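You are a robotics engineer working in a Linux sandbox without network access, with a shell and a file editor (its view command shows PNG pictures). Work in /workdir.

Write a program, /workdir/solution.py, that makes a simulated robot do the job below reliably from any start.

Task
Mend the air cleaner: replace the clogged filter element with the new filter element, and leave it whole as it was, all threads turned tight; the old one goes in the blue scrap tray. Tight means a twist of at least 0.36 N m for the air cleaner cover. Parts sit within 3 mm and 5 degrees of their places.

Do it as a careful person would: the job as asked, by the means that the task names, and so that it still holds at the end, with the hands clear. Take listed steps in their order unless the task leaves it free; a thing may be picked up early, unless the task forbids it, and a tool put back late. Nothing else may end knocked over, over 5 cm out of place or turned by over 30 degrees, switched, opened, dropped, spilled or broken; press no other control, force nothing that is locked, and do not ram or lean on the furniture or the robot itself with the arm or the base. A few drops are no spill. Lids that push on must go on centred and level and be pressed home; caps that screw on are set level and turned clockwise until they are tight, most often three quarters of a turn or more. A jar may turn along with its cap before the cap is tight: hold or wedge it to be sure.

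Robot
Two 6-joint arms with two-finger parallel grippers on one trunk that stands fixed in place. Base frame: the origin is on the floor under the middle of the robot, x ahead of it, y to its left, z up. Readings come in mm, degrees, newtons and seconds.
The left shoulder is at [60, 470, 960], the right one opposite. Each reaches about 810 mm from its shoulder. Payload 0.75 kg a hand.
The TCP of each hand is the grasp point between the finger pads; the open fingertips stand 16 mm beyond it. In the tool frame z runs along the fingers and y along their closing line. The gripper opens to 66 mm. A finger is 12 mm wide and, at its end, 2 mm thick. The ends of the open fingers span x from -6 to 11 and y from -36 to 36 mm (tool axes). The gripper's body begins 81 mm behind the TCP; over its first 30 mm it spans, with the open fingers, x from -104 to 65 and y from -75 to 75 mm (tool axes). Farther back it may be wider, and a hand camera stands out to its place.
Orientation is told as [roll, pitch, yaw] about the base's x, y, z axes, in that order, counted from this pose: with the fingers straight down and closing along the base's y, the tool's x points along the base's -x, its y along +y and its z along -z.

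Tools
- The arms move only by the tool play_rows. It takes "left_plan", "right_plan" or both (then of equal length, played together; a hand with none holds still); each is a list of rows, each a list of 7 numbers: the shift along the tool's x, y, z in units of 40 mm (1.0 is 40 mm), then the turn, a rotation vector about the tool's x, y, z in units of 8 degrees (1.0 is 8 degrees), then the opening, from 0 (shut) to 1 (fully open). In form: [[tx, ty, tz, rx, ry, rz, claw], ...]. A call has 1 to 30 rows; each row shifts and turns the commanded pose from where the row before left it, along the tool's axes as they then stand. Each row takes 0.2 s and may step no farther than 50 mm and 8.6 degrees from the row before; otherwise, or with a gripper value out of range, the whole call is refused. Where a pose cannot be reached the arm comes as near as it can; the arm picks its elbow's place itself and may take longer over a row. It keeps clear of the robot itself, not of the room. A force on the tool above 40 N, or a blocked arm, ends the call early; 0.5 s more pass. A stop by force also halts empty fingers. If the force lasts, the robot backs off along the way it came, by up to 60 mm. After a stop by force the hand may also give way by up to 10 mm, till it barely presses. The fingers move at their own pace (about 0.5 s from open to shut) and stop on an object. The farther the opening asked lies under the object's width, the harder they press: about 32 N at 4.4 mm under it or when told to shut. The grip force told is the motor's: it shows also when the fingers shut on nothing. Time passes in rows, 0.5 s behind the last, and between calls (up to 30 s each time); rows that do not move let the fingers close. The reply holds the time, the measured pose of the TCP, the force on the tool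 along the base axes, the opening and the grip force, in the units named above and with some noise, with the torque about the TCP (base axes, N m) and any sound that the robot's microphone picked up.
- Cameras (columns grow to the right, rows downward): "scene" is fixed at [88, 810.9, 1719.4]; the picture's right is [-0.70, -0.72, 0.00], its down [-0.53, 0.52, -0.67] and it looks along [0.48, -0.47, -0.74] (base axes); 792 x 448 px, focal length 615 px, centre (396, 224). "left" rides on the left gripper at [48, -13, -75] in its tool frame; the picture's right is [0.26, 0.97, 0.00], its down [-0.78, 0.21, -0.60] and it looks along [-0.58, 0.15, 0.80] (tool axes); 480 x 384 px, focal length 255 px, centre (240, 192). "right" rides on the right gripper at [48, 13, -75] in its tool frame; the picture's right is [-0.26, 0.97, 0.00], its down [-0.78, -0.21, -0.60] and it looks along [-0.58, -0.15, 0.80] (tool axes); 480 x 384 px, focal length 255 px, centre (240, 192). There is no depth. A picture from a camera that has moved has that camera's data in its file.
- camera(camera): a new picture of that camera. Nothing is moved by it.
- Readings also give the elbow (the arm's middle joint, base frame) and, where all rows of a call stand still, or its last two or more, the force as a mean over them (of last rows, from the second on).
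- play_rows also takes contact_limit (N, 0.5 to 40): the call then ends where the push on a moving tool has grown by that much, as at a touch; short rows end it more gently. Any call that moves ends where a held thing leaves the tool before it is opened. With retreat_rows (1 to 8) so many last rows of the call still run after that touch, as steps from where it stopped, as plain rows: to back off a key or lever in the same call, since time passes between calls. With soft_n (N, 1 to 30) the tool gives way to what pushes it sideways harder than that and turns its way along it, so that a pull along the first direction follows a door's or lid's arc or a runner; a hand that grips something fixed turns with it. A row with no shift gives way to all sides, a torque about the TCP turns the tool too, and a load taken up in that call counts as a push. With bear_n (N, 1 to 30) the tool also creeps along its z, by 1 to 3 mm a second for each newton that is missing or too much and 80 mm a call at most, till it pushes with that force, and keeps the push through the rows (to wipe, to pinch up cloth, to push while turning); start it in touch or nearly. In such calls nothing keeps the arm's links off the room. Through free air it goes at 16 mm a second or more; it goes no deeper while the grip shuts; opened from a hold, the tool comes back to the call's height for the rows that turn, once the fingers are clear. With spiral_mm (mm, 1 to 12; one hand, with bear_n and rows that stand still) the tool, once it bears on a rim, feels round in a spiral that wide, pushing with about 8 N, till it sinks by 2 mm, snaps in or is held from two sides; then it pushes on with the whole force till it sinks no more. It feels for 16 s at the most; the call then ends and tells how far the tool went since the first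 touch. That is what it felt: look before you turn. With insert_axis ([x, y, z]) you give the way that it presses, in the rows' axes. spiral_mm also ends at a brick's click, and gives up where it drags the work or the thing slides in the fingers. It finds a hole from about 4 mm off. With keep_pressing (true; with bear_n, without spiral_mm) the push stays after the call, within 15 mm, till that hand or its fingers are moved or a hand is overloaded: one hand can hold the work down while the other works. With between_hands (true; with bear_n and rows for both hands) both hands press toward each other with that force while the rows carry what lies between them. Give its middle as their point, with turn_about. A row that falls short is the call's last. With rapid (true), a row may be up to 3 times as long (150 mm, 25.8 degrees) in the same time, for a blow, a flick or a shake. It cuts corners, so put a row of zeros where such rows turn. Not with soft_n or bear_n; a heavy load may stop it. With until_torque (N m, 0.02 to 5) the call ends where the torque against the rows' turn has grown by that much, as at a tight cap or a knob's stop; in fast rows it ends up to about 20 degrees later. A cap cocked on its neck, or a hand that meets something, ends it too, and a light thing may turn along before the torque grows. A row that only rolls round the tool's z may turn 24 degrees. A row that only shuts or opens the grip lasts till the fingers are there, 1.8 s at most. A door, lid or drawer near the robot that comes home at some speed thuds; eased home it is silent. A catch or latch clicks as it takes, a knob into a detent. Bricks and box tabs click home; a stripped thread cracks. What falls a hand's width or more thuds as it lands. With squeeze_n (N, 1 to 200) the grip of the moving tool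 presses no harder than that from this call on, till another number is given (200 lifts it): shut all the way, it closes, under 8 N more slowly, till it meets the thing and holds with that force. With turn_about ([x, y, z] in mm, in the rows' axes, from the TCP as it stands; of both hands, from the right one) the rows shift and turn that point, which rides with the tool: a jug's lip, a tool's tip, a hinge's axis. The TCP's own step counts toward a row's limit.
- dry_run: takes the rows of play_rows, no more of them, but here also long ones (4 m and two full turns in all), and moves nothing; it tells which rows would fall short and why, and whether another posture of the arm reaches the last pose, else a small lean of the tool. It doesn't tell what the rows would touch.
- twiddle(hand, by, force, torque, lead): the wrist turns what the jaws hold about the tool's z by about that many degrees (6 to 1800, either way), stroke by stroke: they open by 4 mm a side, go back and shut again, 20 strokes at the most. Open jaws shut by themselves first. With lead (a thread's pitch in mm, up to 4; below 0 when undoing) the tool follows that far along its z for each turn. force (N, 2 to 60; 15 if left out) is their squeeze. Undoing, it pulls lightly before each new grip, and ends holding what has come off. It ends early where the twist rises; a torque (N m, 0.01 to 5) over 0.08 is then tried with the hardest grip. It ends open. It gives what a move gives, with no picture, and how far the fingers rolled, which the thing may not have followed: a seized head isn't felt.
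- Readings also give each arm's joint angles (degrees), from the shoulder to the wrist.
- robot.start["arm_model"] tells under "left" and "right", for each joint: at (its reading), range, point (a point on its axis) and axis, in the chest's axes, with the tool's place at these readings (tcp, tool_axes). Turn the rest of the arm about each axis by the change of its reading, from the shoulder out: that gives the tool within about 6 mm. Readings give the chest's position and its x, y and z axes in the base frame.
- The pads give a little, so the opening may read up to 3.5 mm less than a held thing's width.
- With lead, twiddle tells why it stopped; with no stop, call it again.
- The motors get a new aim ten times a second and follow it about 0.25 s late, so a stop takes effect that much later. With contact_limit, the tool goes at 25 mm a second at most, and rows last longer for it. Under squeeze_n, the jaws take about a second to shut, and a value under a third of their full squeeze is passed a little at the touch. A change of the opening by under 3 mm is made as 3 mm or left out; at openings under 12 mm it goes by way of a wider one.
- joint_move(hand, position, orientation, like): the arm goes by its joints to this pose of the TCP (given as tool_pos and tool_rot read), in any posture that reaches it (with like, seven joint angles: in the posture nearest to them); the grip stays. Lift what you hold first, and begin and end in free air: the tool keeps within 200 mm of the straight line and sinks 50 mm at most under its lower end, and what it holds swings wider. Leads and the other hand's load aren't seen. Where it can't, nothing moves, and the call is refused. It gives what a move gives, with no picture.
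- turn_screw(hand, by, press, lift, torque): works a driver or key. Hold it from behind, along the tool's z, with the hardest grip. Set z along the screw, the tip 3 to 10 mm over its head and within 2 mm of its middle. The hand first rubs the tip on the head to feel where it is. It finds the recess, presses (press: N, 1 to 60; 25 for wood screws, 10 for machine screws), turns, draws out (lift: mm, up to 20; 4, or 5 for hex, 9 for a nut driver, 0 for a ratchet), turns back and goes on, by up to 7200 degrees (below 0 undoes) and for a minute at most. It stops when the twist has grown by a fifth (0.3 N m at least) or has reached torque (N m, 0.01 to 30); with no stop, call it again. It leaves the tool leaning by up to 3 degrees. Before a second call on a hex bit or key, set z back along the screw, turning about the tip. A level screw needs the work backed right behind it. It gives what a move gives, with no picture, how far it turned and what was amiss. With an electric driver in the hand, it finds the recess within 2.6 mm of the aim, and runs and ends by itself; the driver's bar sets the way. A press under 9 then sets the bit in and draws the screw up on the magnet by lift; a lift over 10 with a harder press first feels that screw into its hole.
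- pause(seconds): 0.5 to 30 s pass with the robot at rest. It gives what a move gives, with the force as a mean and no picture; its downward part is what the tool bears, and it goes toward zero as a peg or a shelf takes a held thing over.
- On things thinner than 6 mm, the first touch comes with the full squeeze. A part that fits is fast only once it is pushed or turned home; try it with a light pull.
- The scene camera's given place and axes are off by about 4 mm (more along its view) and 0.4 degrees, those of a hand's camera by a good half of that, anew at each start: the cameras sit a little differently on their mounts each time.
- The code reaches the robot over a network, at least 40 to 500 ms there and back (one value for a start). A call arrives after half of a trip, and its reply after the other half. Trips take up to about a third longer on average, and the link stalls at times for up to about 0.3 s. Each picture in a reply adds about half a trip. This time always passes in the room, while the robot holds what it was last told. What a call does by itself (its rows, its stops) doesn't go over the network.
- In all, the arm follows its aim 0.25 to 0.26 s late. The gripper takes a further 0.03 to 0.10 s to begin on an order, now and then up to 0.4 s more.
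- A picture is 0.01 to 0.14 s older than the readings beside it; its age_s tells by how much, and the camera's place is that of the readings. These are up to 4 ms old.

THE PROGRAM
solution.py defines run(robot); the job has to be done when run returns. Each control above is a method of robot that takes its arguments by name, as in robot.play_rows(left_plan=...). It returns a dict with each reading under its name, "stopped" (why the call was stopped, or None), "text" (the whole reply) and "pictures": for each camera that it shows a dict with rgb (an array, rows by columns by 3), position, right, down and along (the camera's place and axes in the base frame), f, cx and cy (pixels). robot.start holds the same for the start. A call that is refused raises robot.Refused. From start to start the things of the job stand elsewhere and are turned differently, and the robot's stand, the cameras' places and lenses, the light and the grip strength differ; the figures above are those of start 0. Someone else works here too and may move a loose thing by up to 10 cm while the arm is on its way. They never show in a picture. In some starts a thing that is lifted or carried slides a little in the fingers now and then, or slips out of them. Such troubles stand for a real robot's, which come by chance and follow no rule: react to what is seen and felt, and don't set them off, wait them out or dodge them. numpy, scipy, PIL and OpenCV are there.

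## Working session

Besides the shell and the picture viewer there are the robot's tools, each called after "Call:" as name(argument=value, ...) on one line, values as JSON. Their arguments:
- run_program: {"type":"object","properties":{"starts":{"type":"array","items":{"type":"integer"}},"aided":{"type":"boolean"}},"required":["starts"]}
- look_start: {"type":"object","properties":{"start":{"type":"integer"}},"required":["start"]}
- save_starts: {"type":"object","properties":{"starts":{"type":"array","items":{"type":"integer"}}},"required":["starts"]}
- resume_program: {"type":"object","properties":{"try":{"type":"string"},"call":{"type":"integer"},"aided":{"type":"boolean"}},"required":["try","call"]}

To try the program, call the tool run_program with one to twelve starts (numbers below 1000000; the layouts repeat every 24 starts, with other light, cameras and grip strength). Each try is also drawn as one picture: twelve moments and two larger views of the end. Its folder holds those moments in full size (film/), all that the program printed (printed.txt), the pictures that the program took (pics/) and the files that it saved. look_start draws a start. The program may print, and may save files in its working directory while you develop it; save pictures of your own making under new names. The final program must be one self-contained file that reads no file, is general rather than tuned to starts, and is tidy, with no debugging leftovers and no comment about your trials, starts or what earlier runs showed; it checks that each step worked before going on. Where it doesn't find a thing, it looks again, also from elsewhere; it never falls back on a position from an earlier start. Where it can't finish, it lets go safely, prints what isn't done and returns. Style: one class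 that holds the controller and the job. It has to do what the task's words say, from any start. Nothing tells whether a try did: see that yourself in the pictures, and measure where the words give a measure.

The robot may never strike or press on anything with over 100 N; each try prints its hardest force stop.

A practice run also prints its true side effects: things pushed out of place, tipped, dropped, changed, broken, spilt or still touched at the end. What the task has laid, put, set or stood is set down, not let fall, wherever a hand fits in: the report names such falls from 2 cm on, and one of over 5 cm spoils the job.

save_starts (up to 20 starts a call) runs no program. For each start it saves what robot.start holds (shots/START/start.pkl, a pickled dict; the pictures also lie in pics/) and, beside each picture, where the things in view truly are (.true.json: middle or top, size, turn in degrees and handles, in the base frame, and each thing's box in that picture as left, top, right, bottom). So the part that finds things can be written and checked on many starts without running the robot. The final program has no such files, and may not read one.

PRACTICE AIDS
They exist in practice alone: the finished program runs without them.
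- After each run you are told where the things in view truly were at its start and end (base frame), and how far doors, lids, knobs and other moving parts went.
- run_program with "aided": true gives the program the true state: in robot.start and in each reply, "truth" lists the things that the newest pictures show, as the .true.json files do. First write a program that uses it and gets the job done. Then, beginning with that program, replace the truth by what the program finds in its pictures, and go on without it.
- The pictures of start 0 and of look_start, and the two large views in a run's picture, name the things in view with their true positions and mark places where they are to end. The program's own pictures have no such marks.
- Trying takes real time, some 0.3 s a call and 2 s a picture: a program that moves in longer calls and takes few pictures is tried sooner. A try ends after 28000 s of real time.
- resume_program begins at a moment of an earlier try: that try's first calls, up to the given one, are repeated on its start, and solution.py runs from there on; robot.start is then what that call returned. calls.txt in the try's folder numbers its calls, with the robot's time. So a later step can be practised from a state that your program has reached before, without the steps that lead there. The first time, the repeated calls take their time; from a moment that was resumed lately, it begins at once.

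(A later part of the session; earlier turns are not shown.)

View /workdir/dev/m0.jpg

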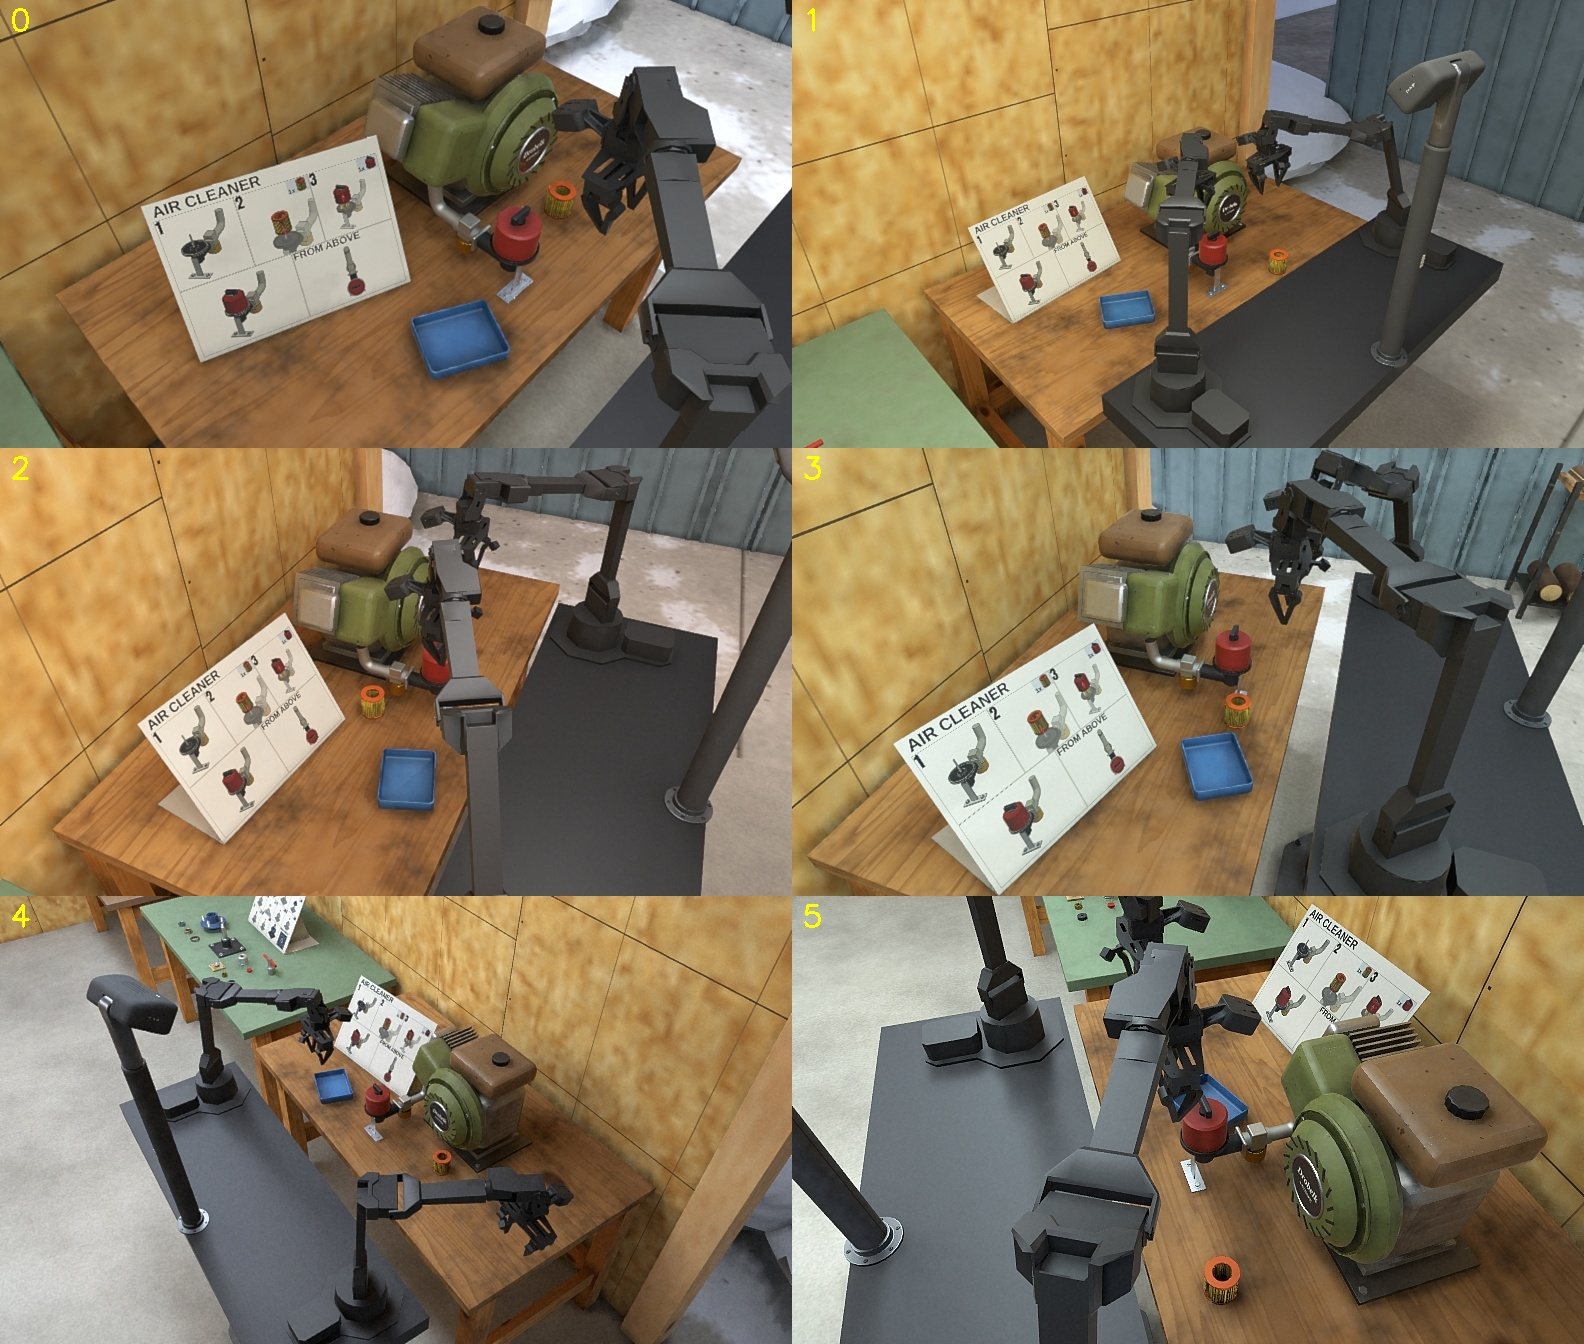

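View /workdir/dev/m1.jpg

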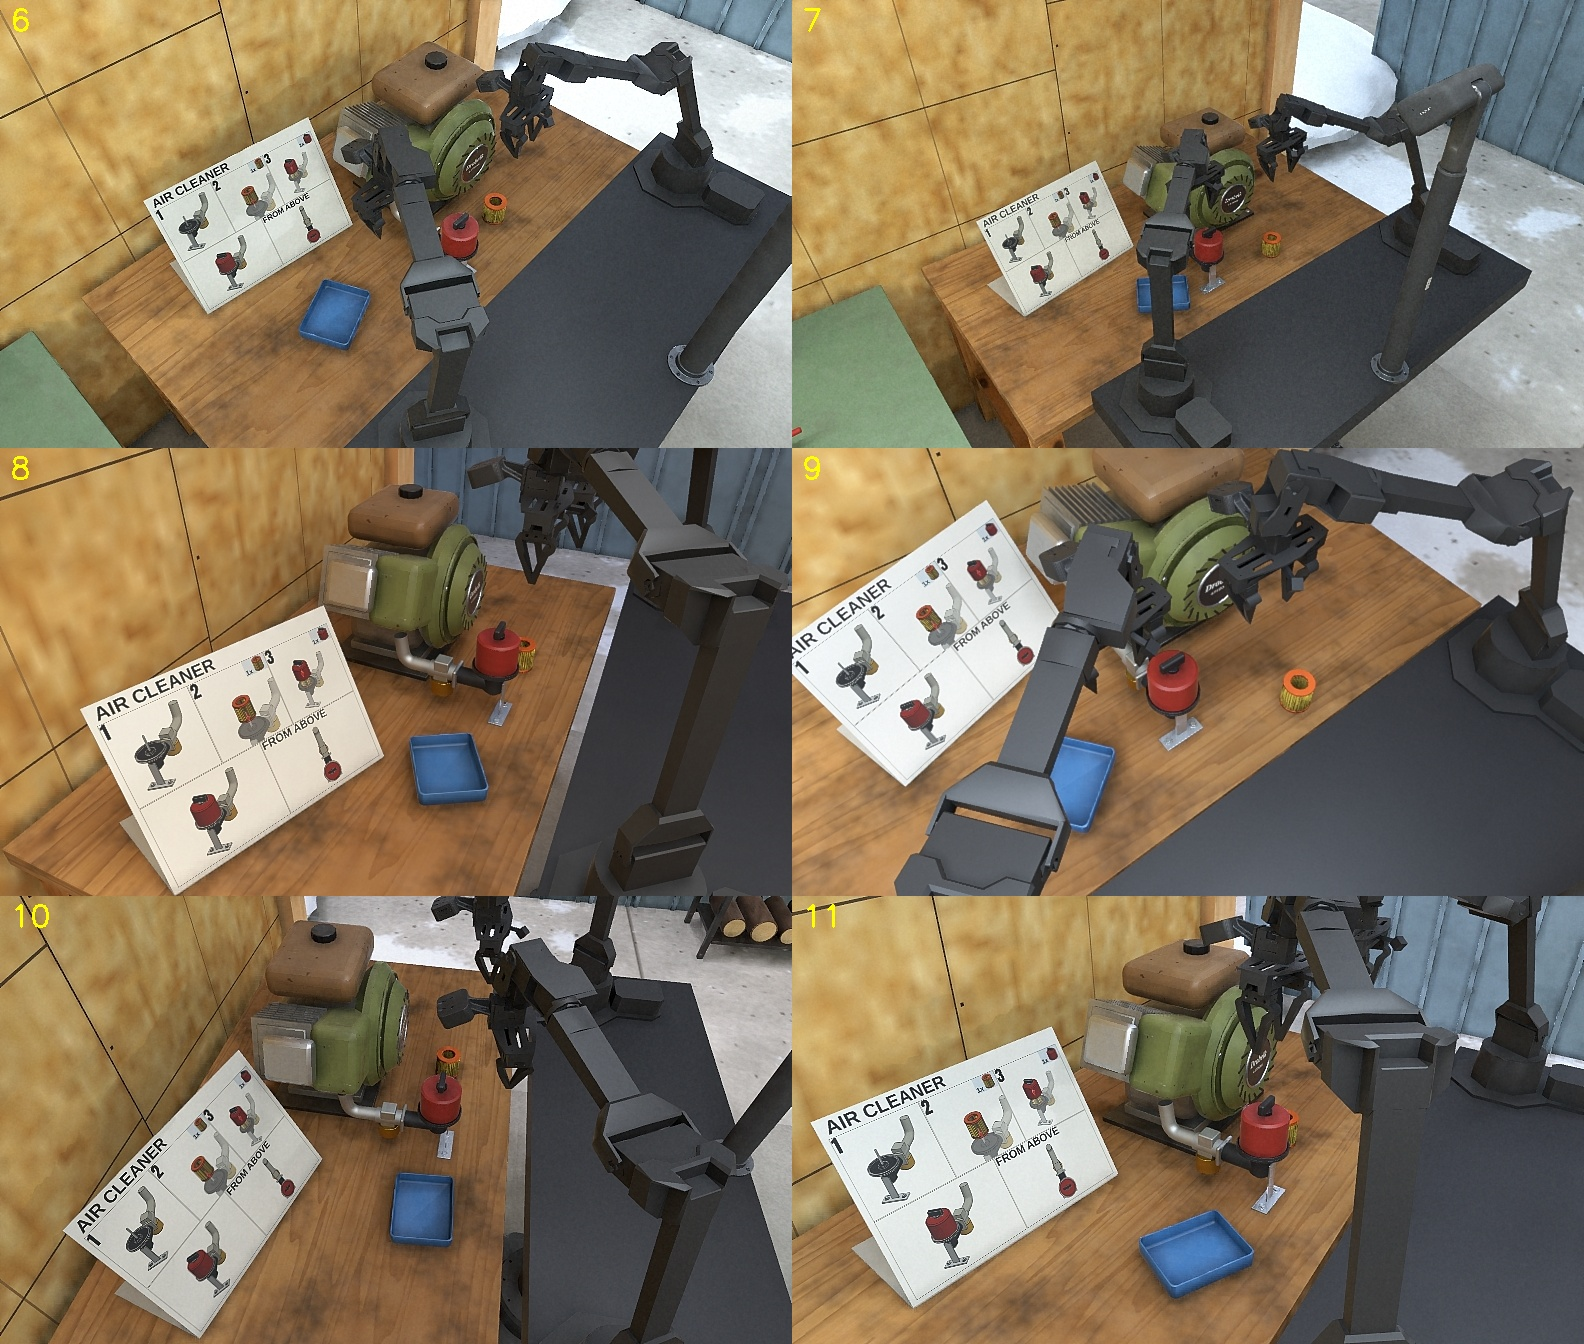

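View /workdir/dev/m2.jpg

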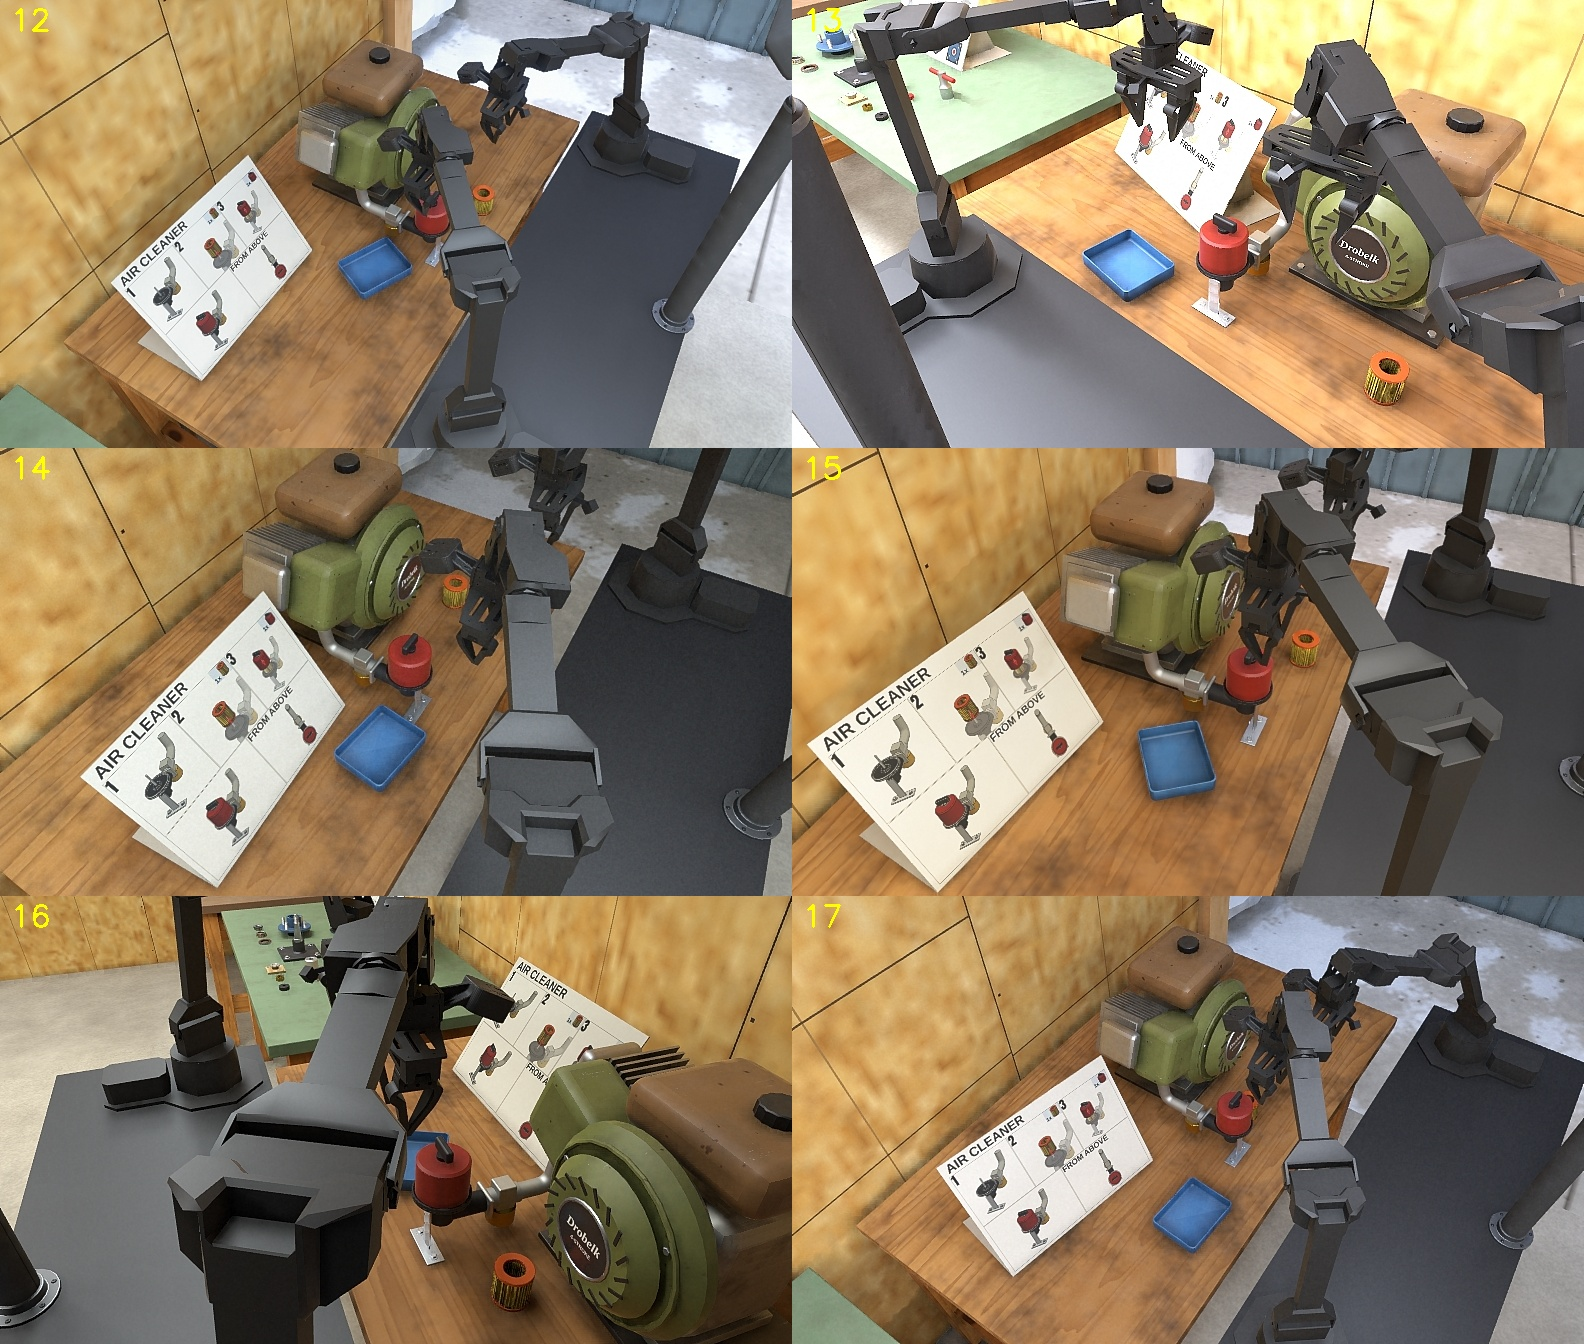

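View /workdir/dev/m3.jpg

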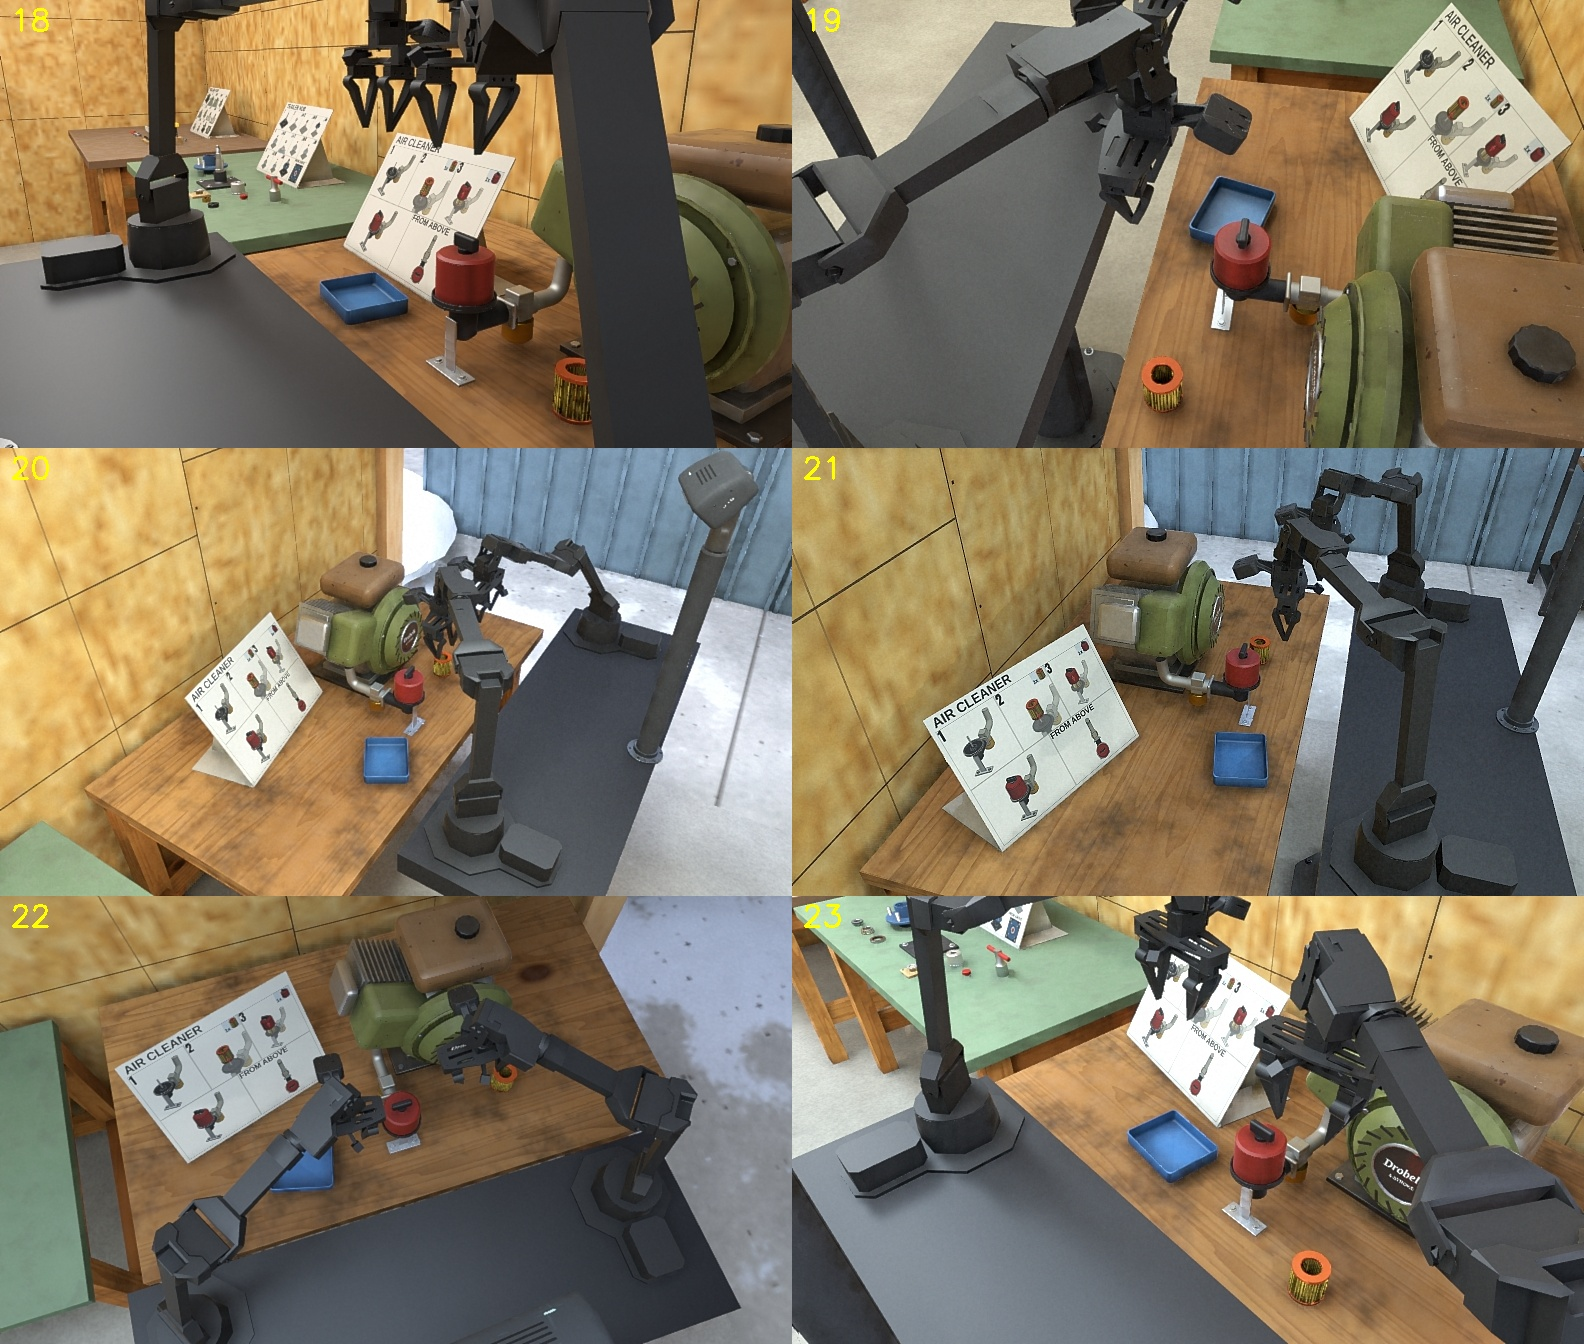

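```bash
cd /workdir; cat > dev/z.py <<'E'
import pickle,json,numpy as np,cv2
def im(s,c='scene'): return np.ascontiguousarray(pickle.load(open(f'shots/{s}/start.pkl','rb'))['pictures'][c]['rgb'][:,:,::-1])
a=cv2.resize(im(11)[130:420,10:330],None,fx=3,fy=3,interpolation=cv2.INTER_CUBIC)
b=cv2.resize(im(18)[150:440,400:620],None,fx=3,fy=3,interpolation=cv2.INTER_CUBIC)
cv2.imwrite('dev/a.jpg',np.hstack([a,b]))
ims=[]
for s in (1,2,3,5,9,22):
    ims.append(np.vstack([im(s,'left'),im(s,'right')]))
cv2.imwrite('dev/b.jpg',np.vstack([np.hstack(ims[:3]),np.hstack(ims[3:])]))
E
python3 dev/z.py
```

```text
(no output)
```

View /workdir/dev/a.jpg

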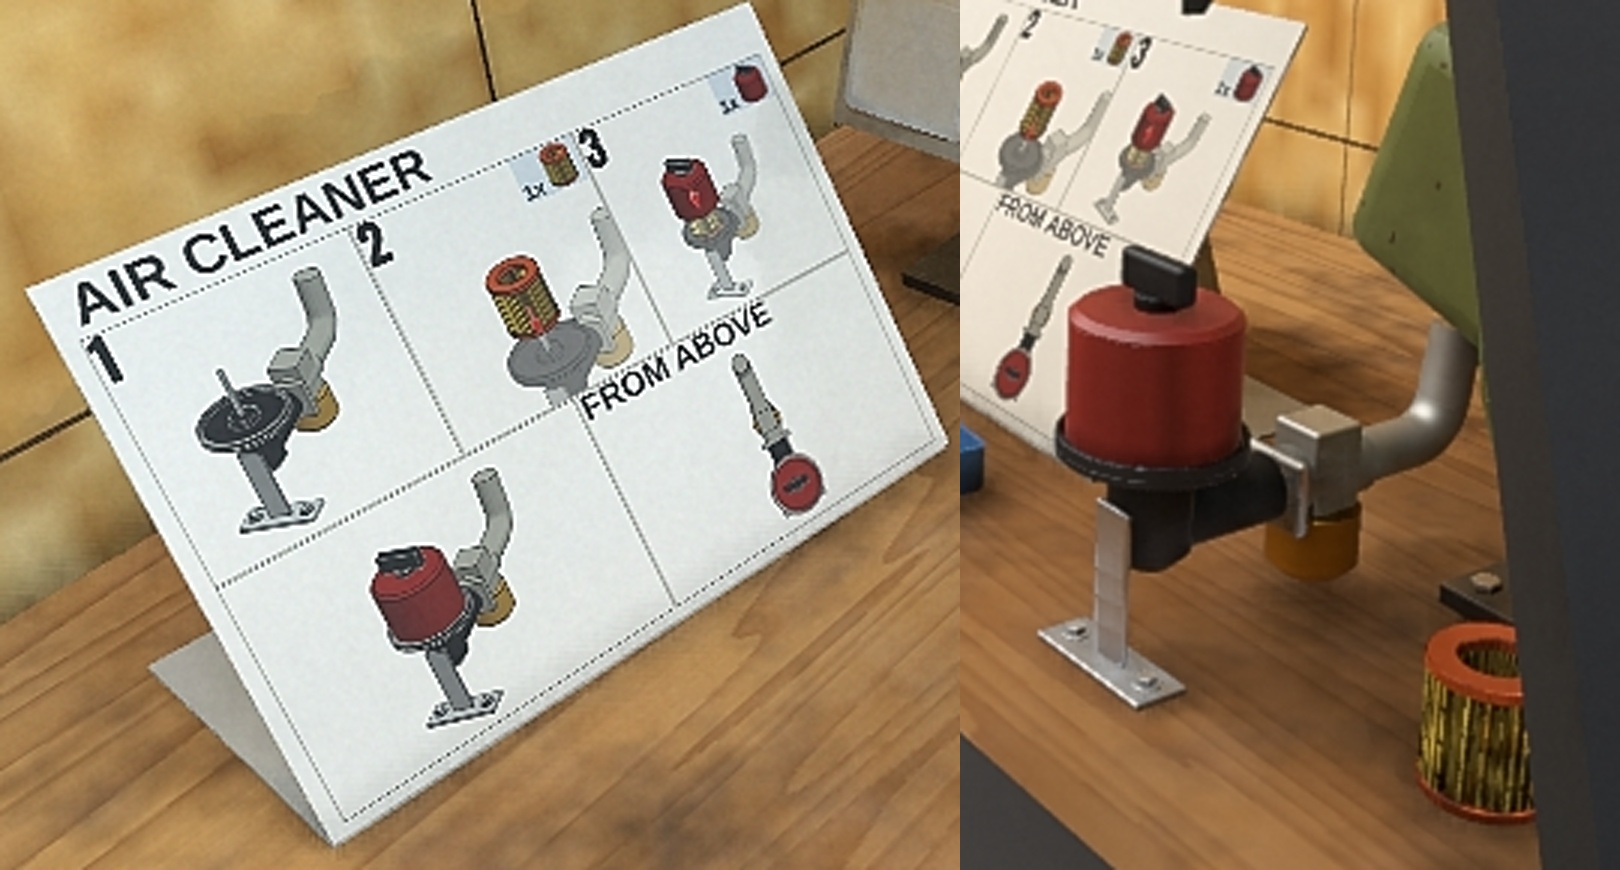

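View /workdir/dev/b.jpg

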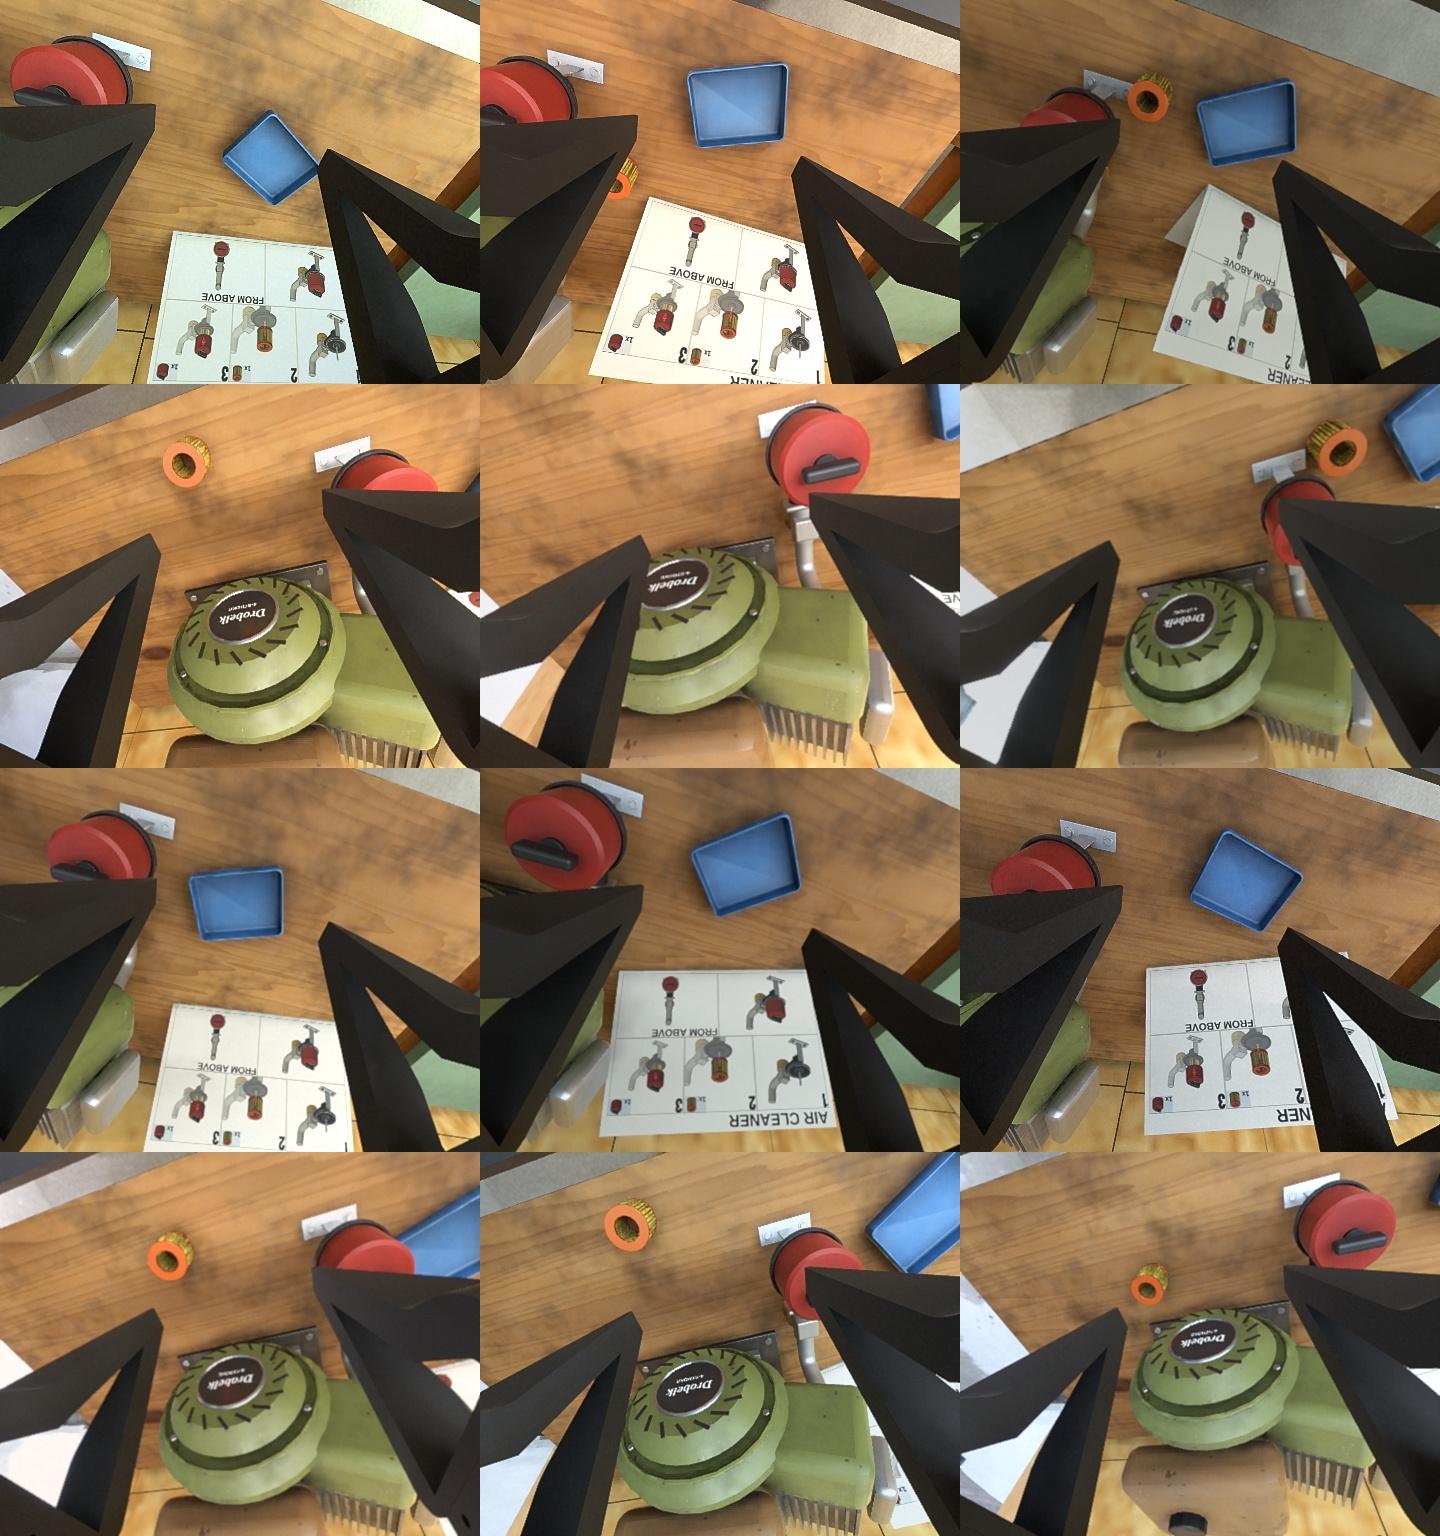

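```bash
cd /workdir; cat > dev/base.py <<'E'
import pickle, numpy as np, cv2
from scipy.spatial.transform import Rotation as Rot
np.set_printoptions(precision=2, suppress=True, linewidth=200)
R0=np.diag([-1.,1,-1])
def rpy(r,p,y): return Rot.from_euler('xyz',[r,p,y],degrees=True).as_matrix()@R0
def to_rpy(R): return Rot.from_matrix(R@R0).as_euler('xyz',degrees=True)
class X:
    def __init__(s,robot):
        s.r=robot; s.last=robot.start; s.log=[]
        s.cmd={h:s.pose(h) for h in('left','right')}
        s.claw={h:min(1,s.last[h+'_gripper_width']/66) for h in('left','right')}
    def pose(s,h): return np.array(s.last[h+'_tool_pos']),rpy(*s.last[h+'_tool_rot'])
    def rec(s,tag,o,h=None):
        if 'clock' in o and 'left_tool_pos' in o: s.last=o
        s.log.append((tag,h,{k:v for k,v in o.items()},dict(s.cmd)))
        if h:
            p,R=s.pose(h)
            print(len(s.log),tag,h,'t',o['clock'],'cmd',s.cmd[h][0],to_rpy(s.cmd[h][1]),'got',p,to_rpy(R),'F',o[h+'_wrist_force'],'T',o[h+'_wrist_torque'],'w',o[h+'_gripper_width'],o[h+'_finger_force'],'J',o[h+'_joint angles'],'stop',o['stopped'],list(o.get('pictures',{})))
        return o
    def save(s): pickle.dump(s.log,open('log.pkl','wb'))
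    def go(s,h,p=None,R=None,claw=None,step=30,ang=8,hold=0,tag='go',**kw):
        p0,Ra=s.cmd[h]
        p=p0 if p is None else np.array(p,float); R=Ra if R is None else R
        if claw is not None: s.claw[h]=claw
        rv=Rot.from_matrix(Ra.T@R).as_rotvec()
        n=int(max(1,np.ceil(np.linalg.norm(p-p0)/step),np.ceil(np.degrees(np.linalg.norm(rv))/ang)))
        rows=[];Rc=Ra
        for i in range(n):
            rows.append([*(Rc.T@(p-p0)/n/40),*(np.degrees(rv)/n/8),s.claw[h]])
            Rc=Rc@Rot.from_rotvec(rv/n).as_matrix()
        rows+=[[0]*6+[s.claw[h]]]*hold
        rows=[[float(v) for v in r] for r in rows]
        s.cmd[h]=(p,R)
        for i in range(0,len(rows),30):
            o=s.r.play_rows(**{h+'_plan':rows[i:i+30]},**kw)
            if o['stopped']: break
        return s.rec(tag,o,h)
    def cam(s,c,tag='cam'):
        return s.rec(tag,s.r.camera(camera=c))
E
cat dev/base.py > solution.py; cat >> solution.py <<'E'
def run(robot):
    x=X(robot)
    T={t['name']:t for t in robot.start['truth']}
    print(robot.start['truth'])
    c=np.array(T['air cleaner cover']['centre'])
    o=x.go('right',[300,-400,1100],rpy(0,0,0))
    print(o['text']); print(o.keys())
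    o=x.go('left',[c[0],c[1],1080],rpy(0,0,0))
    o=x.go('left',hold=3)
    o=x.go('left',hold=3)
    o=x.cam('left');print(o['text'],o.keys(),o.get('truth'))
    for z in (1040,1000,975):
        x.go('left',[c[0],c[1],z],hold=2); x.cam('left')
    x.go('left',[c[0],c[1],1000],hold=2)
    for yaw in (-45,-90,-135,-180,-90,0,45,90):
        x.go('left',R=rpy(0,0,yaw),hold=2); x.cam('left')
    x.save()
E
```

```text
(no output)
```

Call:
run_program(starts=[1], aided=true)

```text
start 1: the program ran to its end; ended at 36 s after 28 calls; force stops 0; side effects: none; picture: runs/003_start1/film.png
truly, at the start (base frame, mm): new filter element middle [288.0, -180.0, 771.0], turned -71.0 degrees; air cleaner cover middle [370.0, 40.0, 900.0], turned -90.0 degrees; intake scrap top [454.0, 310.0, 744.0], turned -120.0 degrees; blue scrap tray middle [454.0, 310.0, 755.0], turned -120.0 degrees
truly, at the end (base frame, mm): new filter element middle [288.0, -180.0, 771.0], turned -71.0 degrees; air cleaner cover middle [370.0, 40.0, 900.0], turned -90.0 degrees; intake scrap top [454.0, 310.0, 744.0], turned -120.0 degrees; blue scrap tray middle [454.0, 310.0, 755.0], turned -120.0 degrees
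.0]}]
6 go left t 9.0 cmd [ 370.   40. 1040.] [0. 0. 0.] got [ 364.5   56.2 1030.9] [1.2 0.8 0. ] F [12.8, -17.7, 5.3] T [0.13, 0.14, 0.01] w 66.1 0.0 J [53.7, 36.3, 0.0, 41.3, -0.1, 103.8, 53.6] stop None []
8 go left t 10.7 cmd [ 370.   40. 1000.] [0. 0. 0.] got [364.2  56.7 991.9] [1.2 0.8 0. ] F [10.6, -15.6, 4.3] T [0.18, 0.14, 0.0] w 66.1 0.1 J [53.7, 34.5, 0.0, 52.1, 0.0, 94.8, 53.6] stop None []
10 go left t 12.1 cmd [370.  40. 975.] [0. 0. 0.] got [364.8  56.  967.9] [1.  0.7 0. ] F [10.6, -13.5, 2.8] T [0.16, 0.15, 0.0] w 66.1 0.0 J [53.7, 34.4, 0.0, 56.8, 0.0, 90.0, 53.6] stop None []
12 go left t 13.5 cmd [ 370.   40. 1000.] [0. 0. 0.] got [364.2  56.8 992.8] [1.  0.7 0. ] F [-2.2, 5.4, -4.5] T [-0.12, -0.12, 0.01] w 66.1 0.0 J [53.7, 34.2, 0.0, 52.4, 0.0, 94.7, 53.6] stop None []
13 go left t 15.7 cmd [ 370.   40. 1000.] [  0.   0. -45.] got [364.4  56.1 995.4] [  0.2   0.9 -44.8] F [0.5, -1.1, -1.7] T [0.07, -0.03, 0.03] w 66.1 0.1 J [53.7, 34.2, 0.0, 51.9, -0.1, 94.9, 8.9] stop None []
15 go left t 18.1 cmd [ 370.   40. 1000.] [  0.   0. -90.] got [364.1  56.3 995.1] [ -0.5   0.9 -89.5] F [6.3, -7.4, 2.1] T [0.2, 0.06, 0.01] w 66.1 0.1 J [53.7, 34.1, 0.0, 52.0, -0.1, 94.9, -35.9] stop None []
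17 go left t 20.6 cmd [ 370.   40. 1000.] [   0.    0. -135.] got [363.7  55.8 994.8] [  -0.9    0.2 -134.5] F [6.8, -8.3, 1.7] T [0.13, 0.05, 0.02] w 66.1 0.0 J [53.8, 34.1, 0.0, 52.2, -0.1, 94.6, -80.8] stop None []
19 go left t 23.0 cmd [ 370.   40. 1000.] [   0.    0. -180.] got [363.6  56.3 994.5] [  -0.9   -0.6 -179.7] F [5.4, -7.7, 2.3] T [0.2, 0.07, 0.04] w 66.1 0.0 J [53.8, 34.1, 0.0, 52.3, -0.1, 94.7, -126.0] stop None []
21 go left t 26.6 cmd [ 370.   40. 1000.] [  0.   0. -90.] got [363.1  56.6 996. ] [ -0.6   0.8 -90.3] F [-3.8, 5.9, -5.0] T [-0.09, -0.17, -0.05] w 66.1 0.0 J [53.8, 34.0, 0.0, 52.1, 0.0, 94.9, -36.6] stop None []
23 go left t 30.3 cmd [ 370.   40. 1000.] [0. 0. 0.] got [363.9  56.2 996.1] [ 0.7  0.4 -0.3] F [-1.3, 0.4, -2.2] T [-0.19, -0.06, -0.05] w 66.1 0.1 J [53.8, 34.0, 0.0, 52.1, -0.1, 94.7, 53.4] stop None []
25 go left t 32.9 cmd [ 370.   40. 1000.] [ 0.  0. 45.] got [364.2  56.1 996.6] [ 0.7 -0.3 44.8] F [0.6, -0.3, -1.4] T [-0.1, 0.01, -0.07] w 66.1 0.0 J [53.8, 33.9, 0.0, 52.1, -0.2, 94.7, 98.6] stop None []
27 go left t 35.3 cmd [ 370.   40. 1000.] [ 0.  0. 90.] got [363.2  56.3 997.9] [ 0.5 -0.7 89.6] F [-5.2, 7.4, -4.8] T [-0.13, -0.17, -0.02] w 66.1 0.0 J [53.8, 33.9, 0.0, 51.9, 0.0, 95.0, 143.3] stop None []
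```

```bash
cd /workdir; ls runs/003_start1 runs/003_start1/pics; head -60 runs/003_start1/printed.txt | cut -c1-420; cat runs/003_start1/calls.txt | head -8 | cut -c1-300
```

```text
runs/003_start1:
calls.txt
film
film.png
log.pkl
pics
printed.txt
solution.py

runs/003_start1/pics:
000_left.json
000_left.png
000_right.json
000_right.png
000_scene.json
000_scene.png
006_left.json
006_left.png
008_left.json
008_left.png
010_left.json
010_left.png
013_left.json
013_left.png
016_left.json
016_left.png
019_left.json
019_left.png
021_left.json
021_left.png
023_left.json
023_left.png
026_left.json
026_left.png
029_left.json
029_left.png
031_left.json
031_left.png
033_left.json
033_left.png
[{'name': 'new filter element', 'centre': [288.0, -180.0, 771.0], 'size': [58.0, 58.0, 62.0], 'yaw': -71.0, 'tilt': 0, 'foot_top_z': [740.0, 802.0]}, {'name': 'air cleaner cover', 'centre': [370.0, 40.0, 900.0], 'size': [82.0, 82.0, 88.0], 'yaw': -90.0, 'tilt': 0, 'foot_top_z': [856.0, 944.0]}, {'name': 'intake scrap', 'top': [454.0, 310.0, 744.0], 'size': [144.0, 114.0], 'yaw': -120.0}, {'name': 'blue scrap tray', '
1 go right t 2.8 cmd [ 300. -400. 1100.] [0. 0. 0.] got [ 301.  -399.7 1098.4] [ 0.4  0.3 -0.1] F [6.7, 1.9, 3.9] T [-0.01, 0.04, -0.01] w 66.1 0.0 J [15.9, -19.9, 0.0, 103.1, 0.5, 97.0, 16.0] stop None []
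clock: 2.8
left_tool_pos: [307.3, 175.1, 1093.2]
left_tool_rot: [0.6, 0.6, -0.2]
left_wrist_force: [-1.0, 0.7, 0.3]
left_wrist_torque: [-0.02, 0.03, -0.01]
left_gripper_width: 66.1
left_finger_force: 0.1
left_joint angles: [50.0, 6.0, 0.0, 76.2, 0.1, 98.7, 49.8]
left_elbow: [118.0, 401.1, 1252.0]
right_tool_pos: [301.0, -399.7, 1098.4]
right_tool_rot: [0.4, 0.3, -0.1]
right_wrist_force: [6.7, 1.9, 3.9]
right_wrist_torque: [-0.01, 0.04, -0.01]
right_gripper_width: 66.1
right_finger_force: 0.0
right_joint angles: [15.9, -19.9, 0.0, 103.1, 0.5, 97.0, 16.0]
right_elbow: [16.1, -483.0, 1261.9]
right joints allow a turn about the tool's z of: [160.0, -190.0]
chest position: [0.0, -0.0, 960.1]
chest axes: [[1.0, 0.0, 0.0], [0.0, 1.0, 0.0], [0.0, 0.0, 1.0]]
dict_keys(['stopped', 'text', 'clock', 'left_tool_pos', 'left_tool_rot', 'left_wrist_force', 'left_wrist_torque', 'left_gripper_width', 'left_finger_force', 'left_joint angles', 'left_elbow', 'right_tool_pos', 'right_tool_rot', 'right_wrist_force', 'right_wrist_torque', 'right_gripper_width', 'right_finger_force', 'right_joint angles', 'right_elbow', "right joints allow a turn about the tool's z of", 'chest position'
2 go left t 4.5 cmd [ 370.   40. 1080.] [0. 0. 0.] got [ 363.7   57.7 1078.7] [ 0.8  0.5 -0.1] F [-1.0, 0.4, 0.5] T [0.11, 0.15, -0.08] w 66.1 0.1 J [53.7, 46.3, 0.0, 12.7, -0.1, 121.9, 53.4] stop None []
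3 go left t 5.9 cmd [ 370.   40. 1080.] [0. 0. 0.] got [ 364.1   57.2 1078.8] [ 0.6  0.3 -0.1] F [0.5, -0.7, 0.1] T [0.15, 0.17, -0.03] w 66.1 0.0 J [53.7, 46.7, 0.0, 11.9, -0.1, 122.1, 53.5] stop None []
4 go left t 7.3 cmd [ 370.   40. 1080.] [0. 0. 0.] got [ 364.2   56.9 1078.7] [ 0.6  0.3 -0.1] F [0.1, -0.9, 0.1] T [0.12, 0.15, -0.02] w 66.1 0.0 J [53.7, 46.7, 0.0, 12.0, -0.1, 122.0, 53.5] stop None []
taken dict_keys(['stopped', 'text', 'taken', 'truth', 'pictures']) [{'name': 'new filter element', 'centre': [288.0, -180.0, 771.0], 'size': [58.0, 58.0, 62.0], 'yaw': -71.0, 'tilt': 0, 'foot_top_z': [740.0, 802.0]}, {'name': 'air cleaner cover', 'centre': [370.0, 40.0, 900.0], 'size': [82.0, 82.0, 88.0], 'yaw': -90.0, 'tilt': 0, 'foot_top_z': [856.0, 944.0]}, {'name': 'intake scrap', 'top': [454.0, 310.0, 744.0], 's
6 go left t 9.0 cmd [ 370.   40. 1040.] [0. 0. 0.] got [ 364.5   56.2 1030.9] [1.2 0.8 0. ] F [12.8, -17.7, 5.3] T [0.13, 0.14, 0.01] w 66.1 0.0 J [53.7, 36.3, 0.0, 41.3, -0.1, 103.8, 53.6] stop None []
8 go left t 10.7 cmd [ 370.   40. 1000.] [0. 0. 0.] got [364.2  56.7 991.9] [1.2 0.8 0. ] F [10.6, -15.6, 4.3] T [0.18, 0.14, 0.0] w 66.1 0.1 J [53.7, 34.5, 0.0, 52.1, 0.0, 94.8, 53.6] stop None []
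10 go left t 12.1 cmd [370.  40. 975.] [0. 0. 0.] got [364.8  56.  967.9] [1.  0.7 0. ] F [10.6, -13.5, 2.8] T [0.16, 0.15, 0.0] w 66.1 0.0 J [53.7, 34.4, 0.0, 56.8, 0.0, 90.0, 53.6] stop None []
12 go left t 13.5 cmd [ 370.   40. 1000.] [0. 0. 0.] got [364.2  56.8 992.8] [1.  0.7 0. ] F [-2.2, 5.4, -4.5] T [-0.12, -0.12, 0.01] w 66.1 0.0 J [53.7, 34.2, 0.0, 52.4, 0.0, 94.7, 53.6] stop None []
13 go left t 15.7 cmd [ 370.   40. 1000.] [  0.   0. -45.] got [364.4  56.1 995.4] [  0.2   0.9 -44.8] F [0.5, -1.1, -1.7] T [0.07, -0.03, 0.03] w 66.1 0.1 J [53.7, 34.2, 0.0, 51.9, -0.1, 94.9, 8.9] stop None []
15 go left t 18.1 cmd [ 370.   40. 1000.] [  0.   0. -90.] got [364.1  56.3 995.1] [ -0.5   0.9 -89.5] F [6.3, -7.4, 2.1] T [0.2, 0.06, 0.01] w 66.1 0.1 J [53.7, 34.1, 0.0, 52.0, -0.1, 94.9, -35.9] stop None []
17 go left t 20.6 cmd [ 370.   40. 1000.] [   0.    0. -135.] got [363.7  55.8 994.8] [  -0.9    0.2 -134.5] F [6.8, -8.3, 1.7] T [0.13, 0.05, 0.02] w 66.1 0.0 J [53.8, 34.1, 0.0, 52.2, -0.1, 94.6, -80.8] stop None []
19 go left t 23.0 cmd [ 370.   40. 1000.] [   0.    0. -180.] got [363.6  56.3 994.5] [  -0.9   -0.6 -179.7] F [5.4, -7.7, 2.3] T [0.2, 0.07, 0.04] w 66.1 0.0 J [53.8, 34.1, 0.0, 52.3, -0.1, 94.7, -126.0] stop None []
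21 go left t 26.6 cmd [ 370.   40. 1000.] [  0.   0. -90.] got [363.1  56.6 996. ] [ -0.6   0.8 -90.3] F [-3.8, 5.9, -5.0] T [-0.09, -0.17, -0.05] w 66.1 0.0 J [53.8, 34.0, 0.0, 52.1, 0.0, 94.9, -36.6] stop None []
23 go left t 30.3 cmd [ 370.   40. 1000.] [0. 0. 0.] got [363.9  56.2 996.1] [ 0.7  0.4 -0.3] F [-1.3, 0.4, -2.2] T [-0.19, -0.06, -0.05] w 66.1 0.1 J [53.8, 34.0, 0.0, 52.1, -0.1, 94.7, 53.4] stop None []
25 go left t 32.9 cmd [ 370.   40. 1000.] [ 0.  0. 45.] got [364.2  56.1 996.6] [ 0.7 -0.3 44.8] F [0.6, -0.3, -1.4] T [-0.1, 0.01, -0.07] w 66.1 0.0 J [53.8, 33.9, 0.0, 52.1, -0.2, 94.7, 98.6] stop None []
27 go left t 35.3 cmd [ 370.   40. 1000.] [ 0.  0. 90.] got [363.2  56.3 997.9] [ 0.5 -0.7 89.6] F [-5.2, 7.4, -4.8] T [-0.13, -0.17, -0.02] w 66.1 0.0 J [53.8, 33.9, 0.0, 51.9, 0.0, 95.0, 143.3] stop None []
1 2.8 s play_rows
2 4.5 s play_rows
3 5.9 s play_rows
4 7.3 s play_rows
5 7.5 s camera
6 9.0 s play_rows
7 9.2 s camera
8 10.7 s play_rows
```

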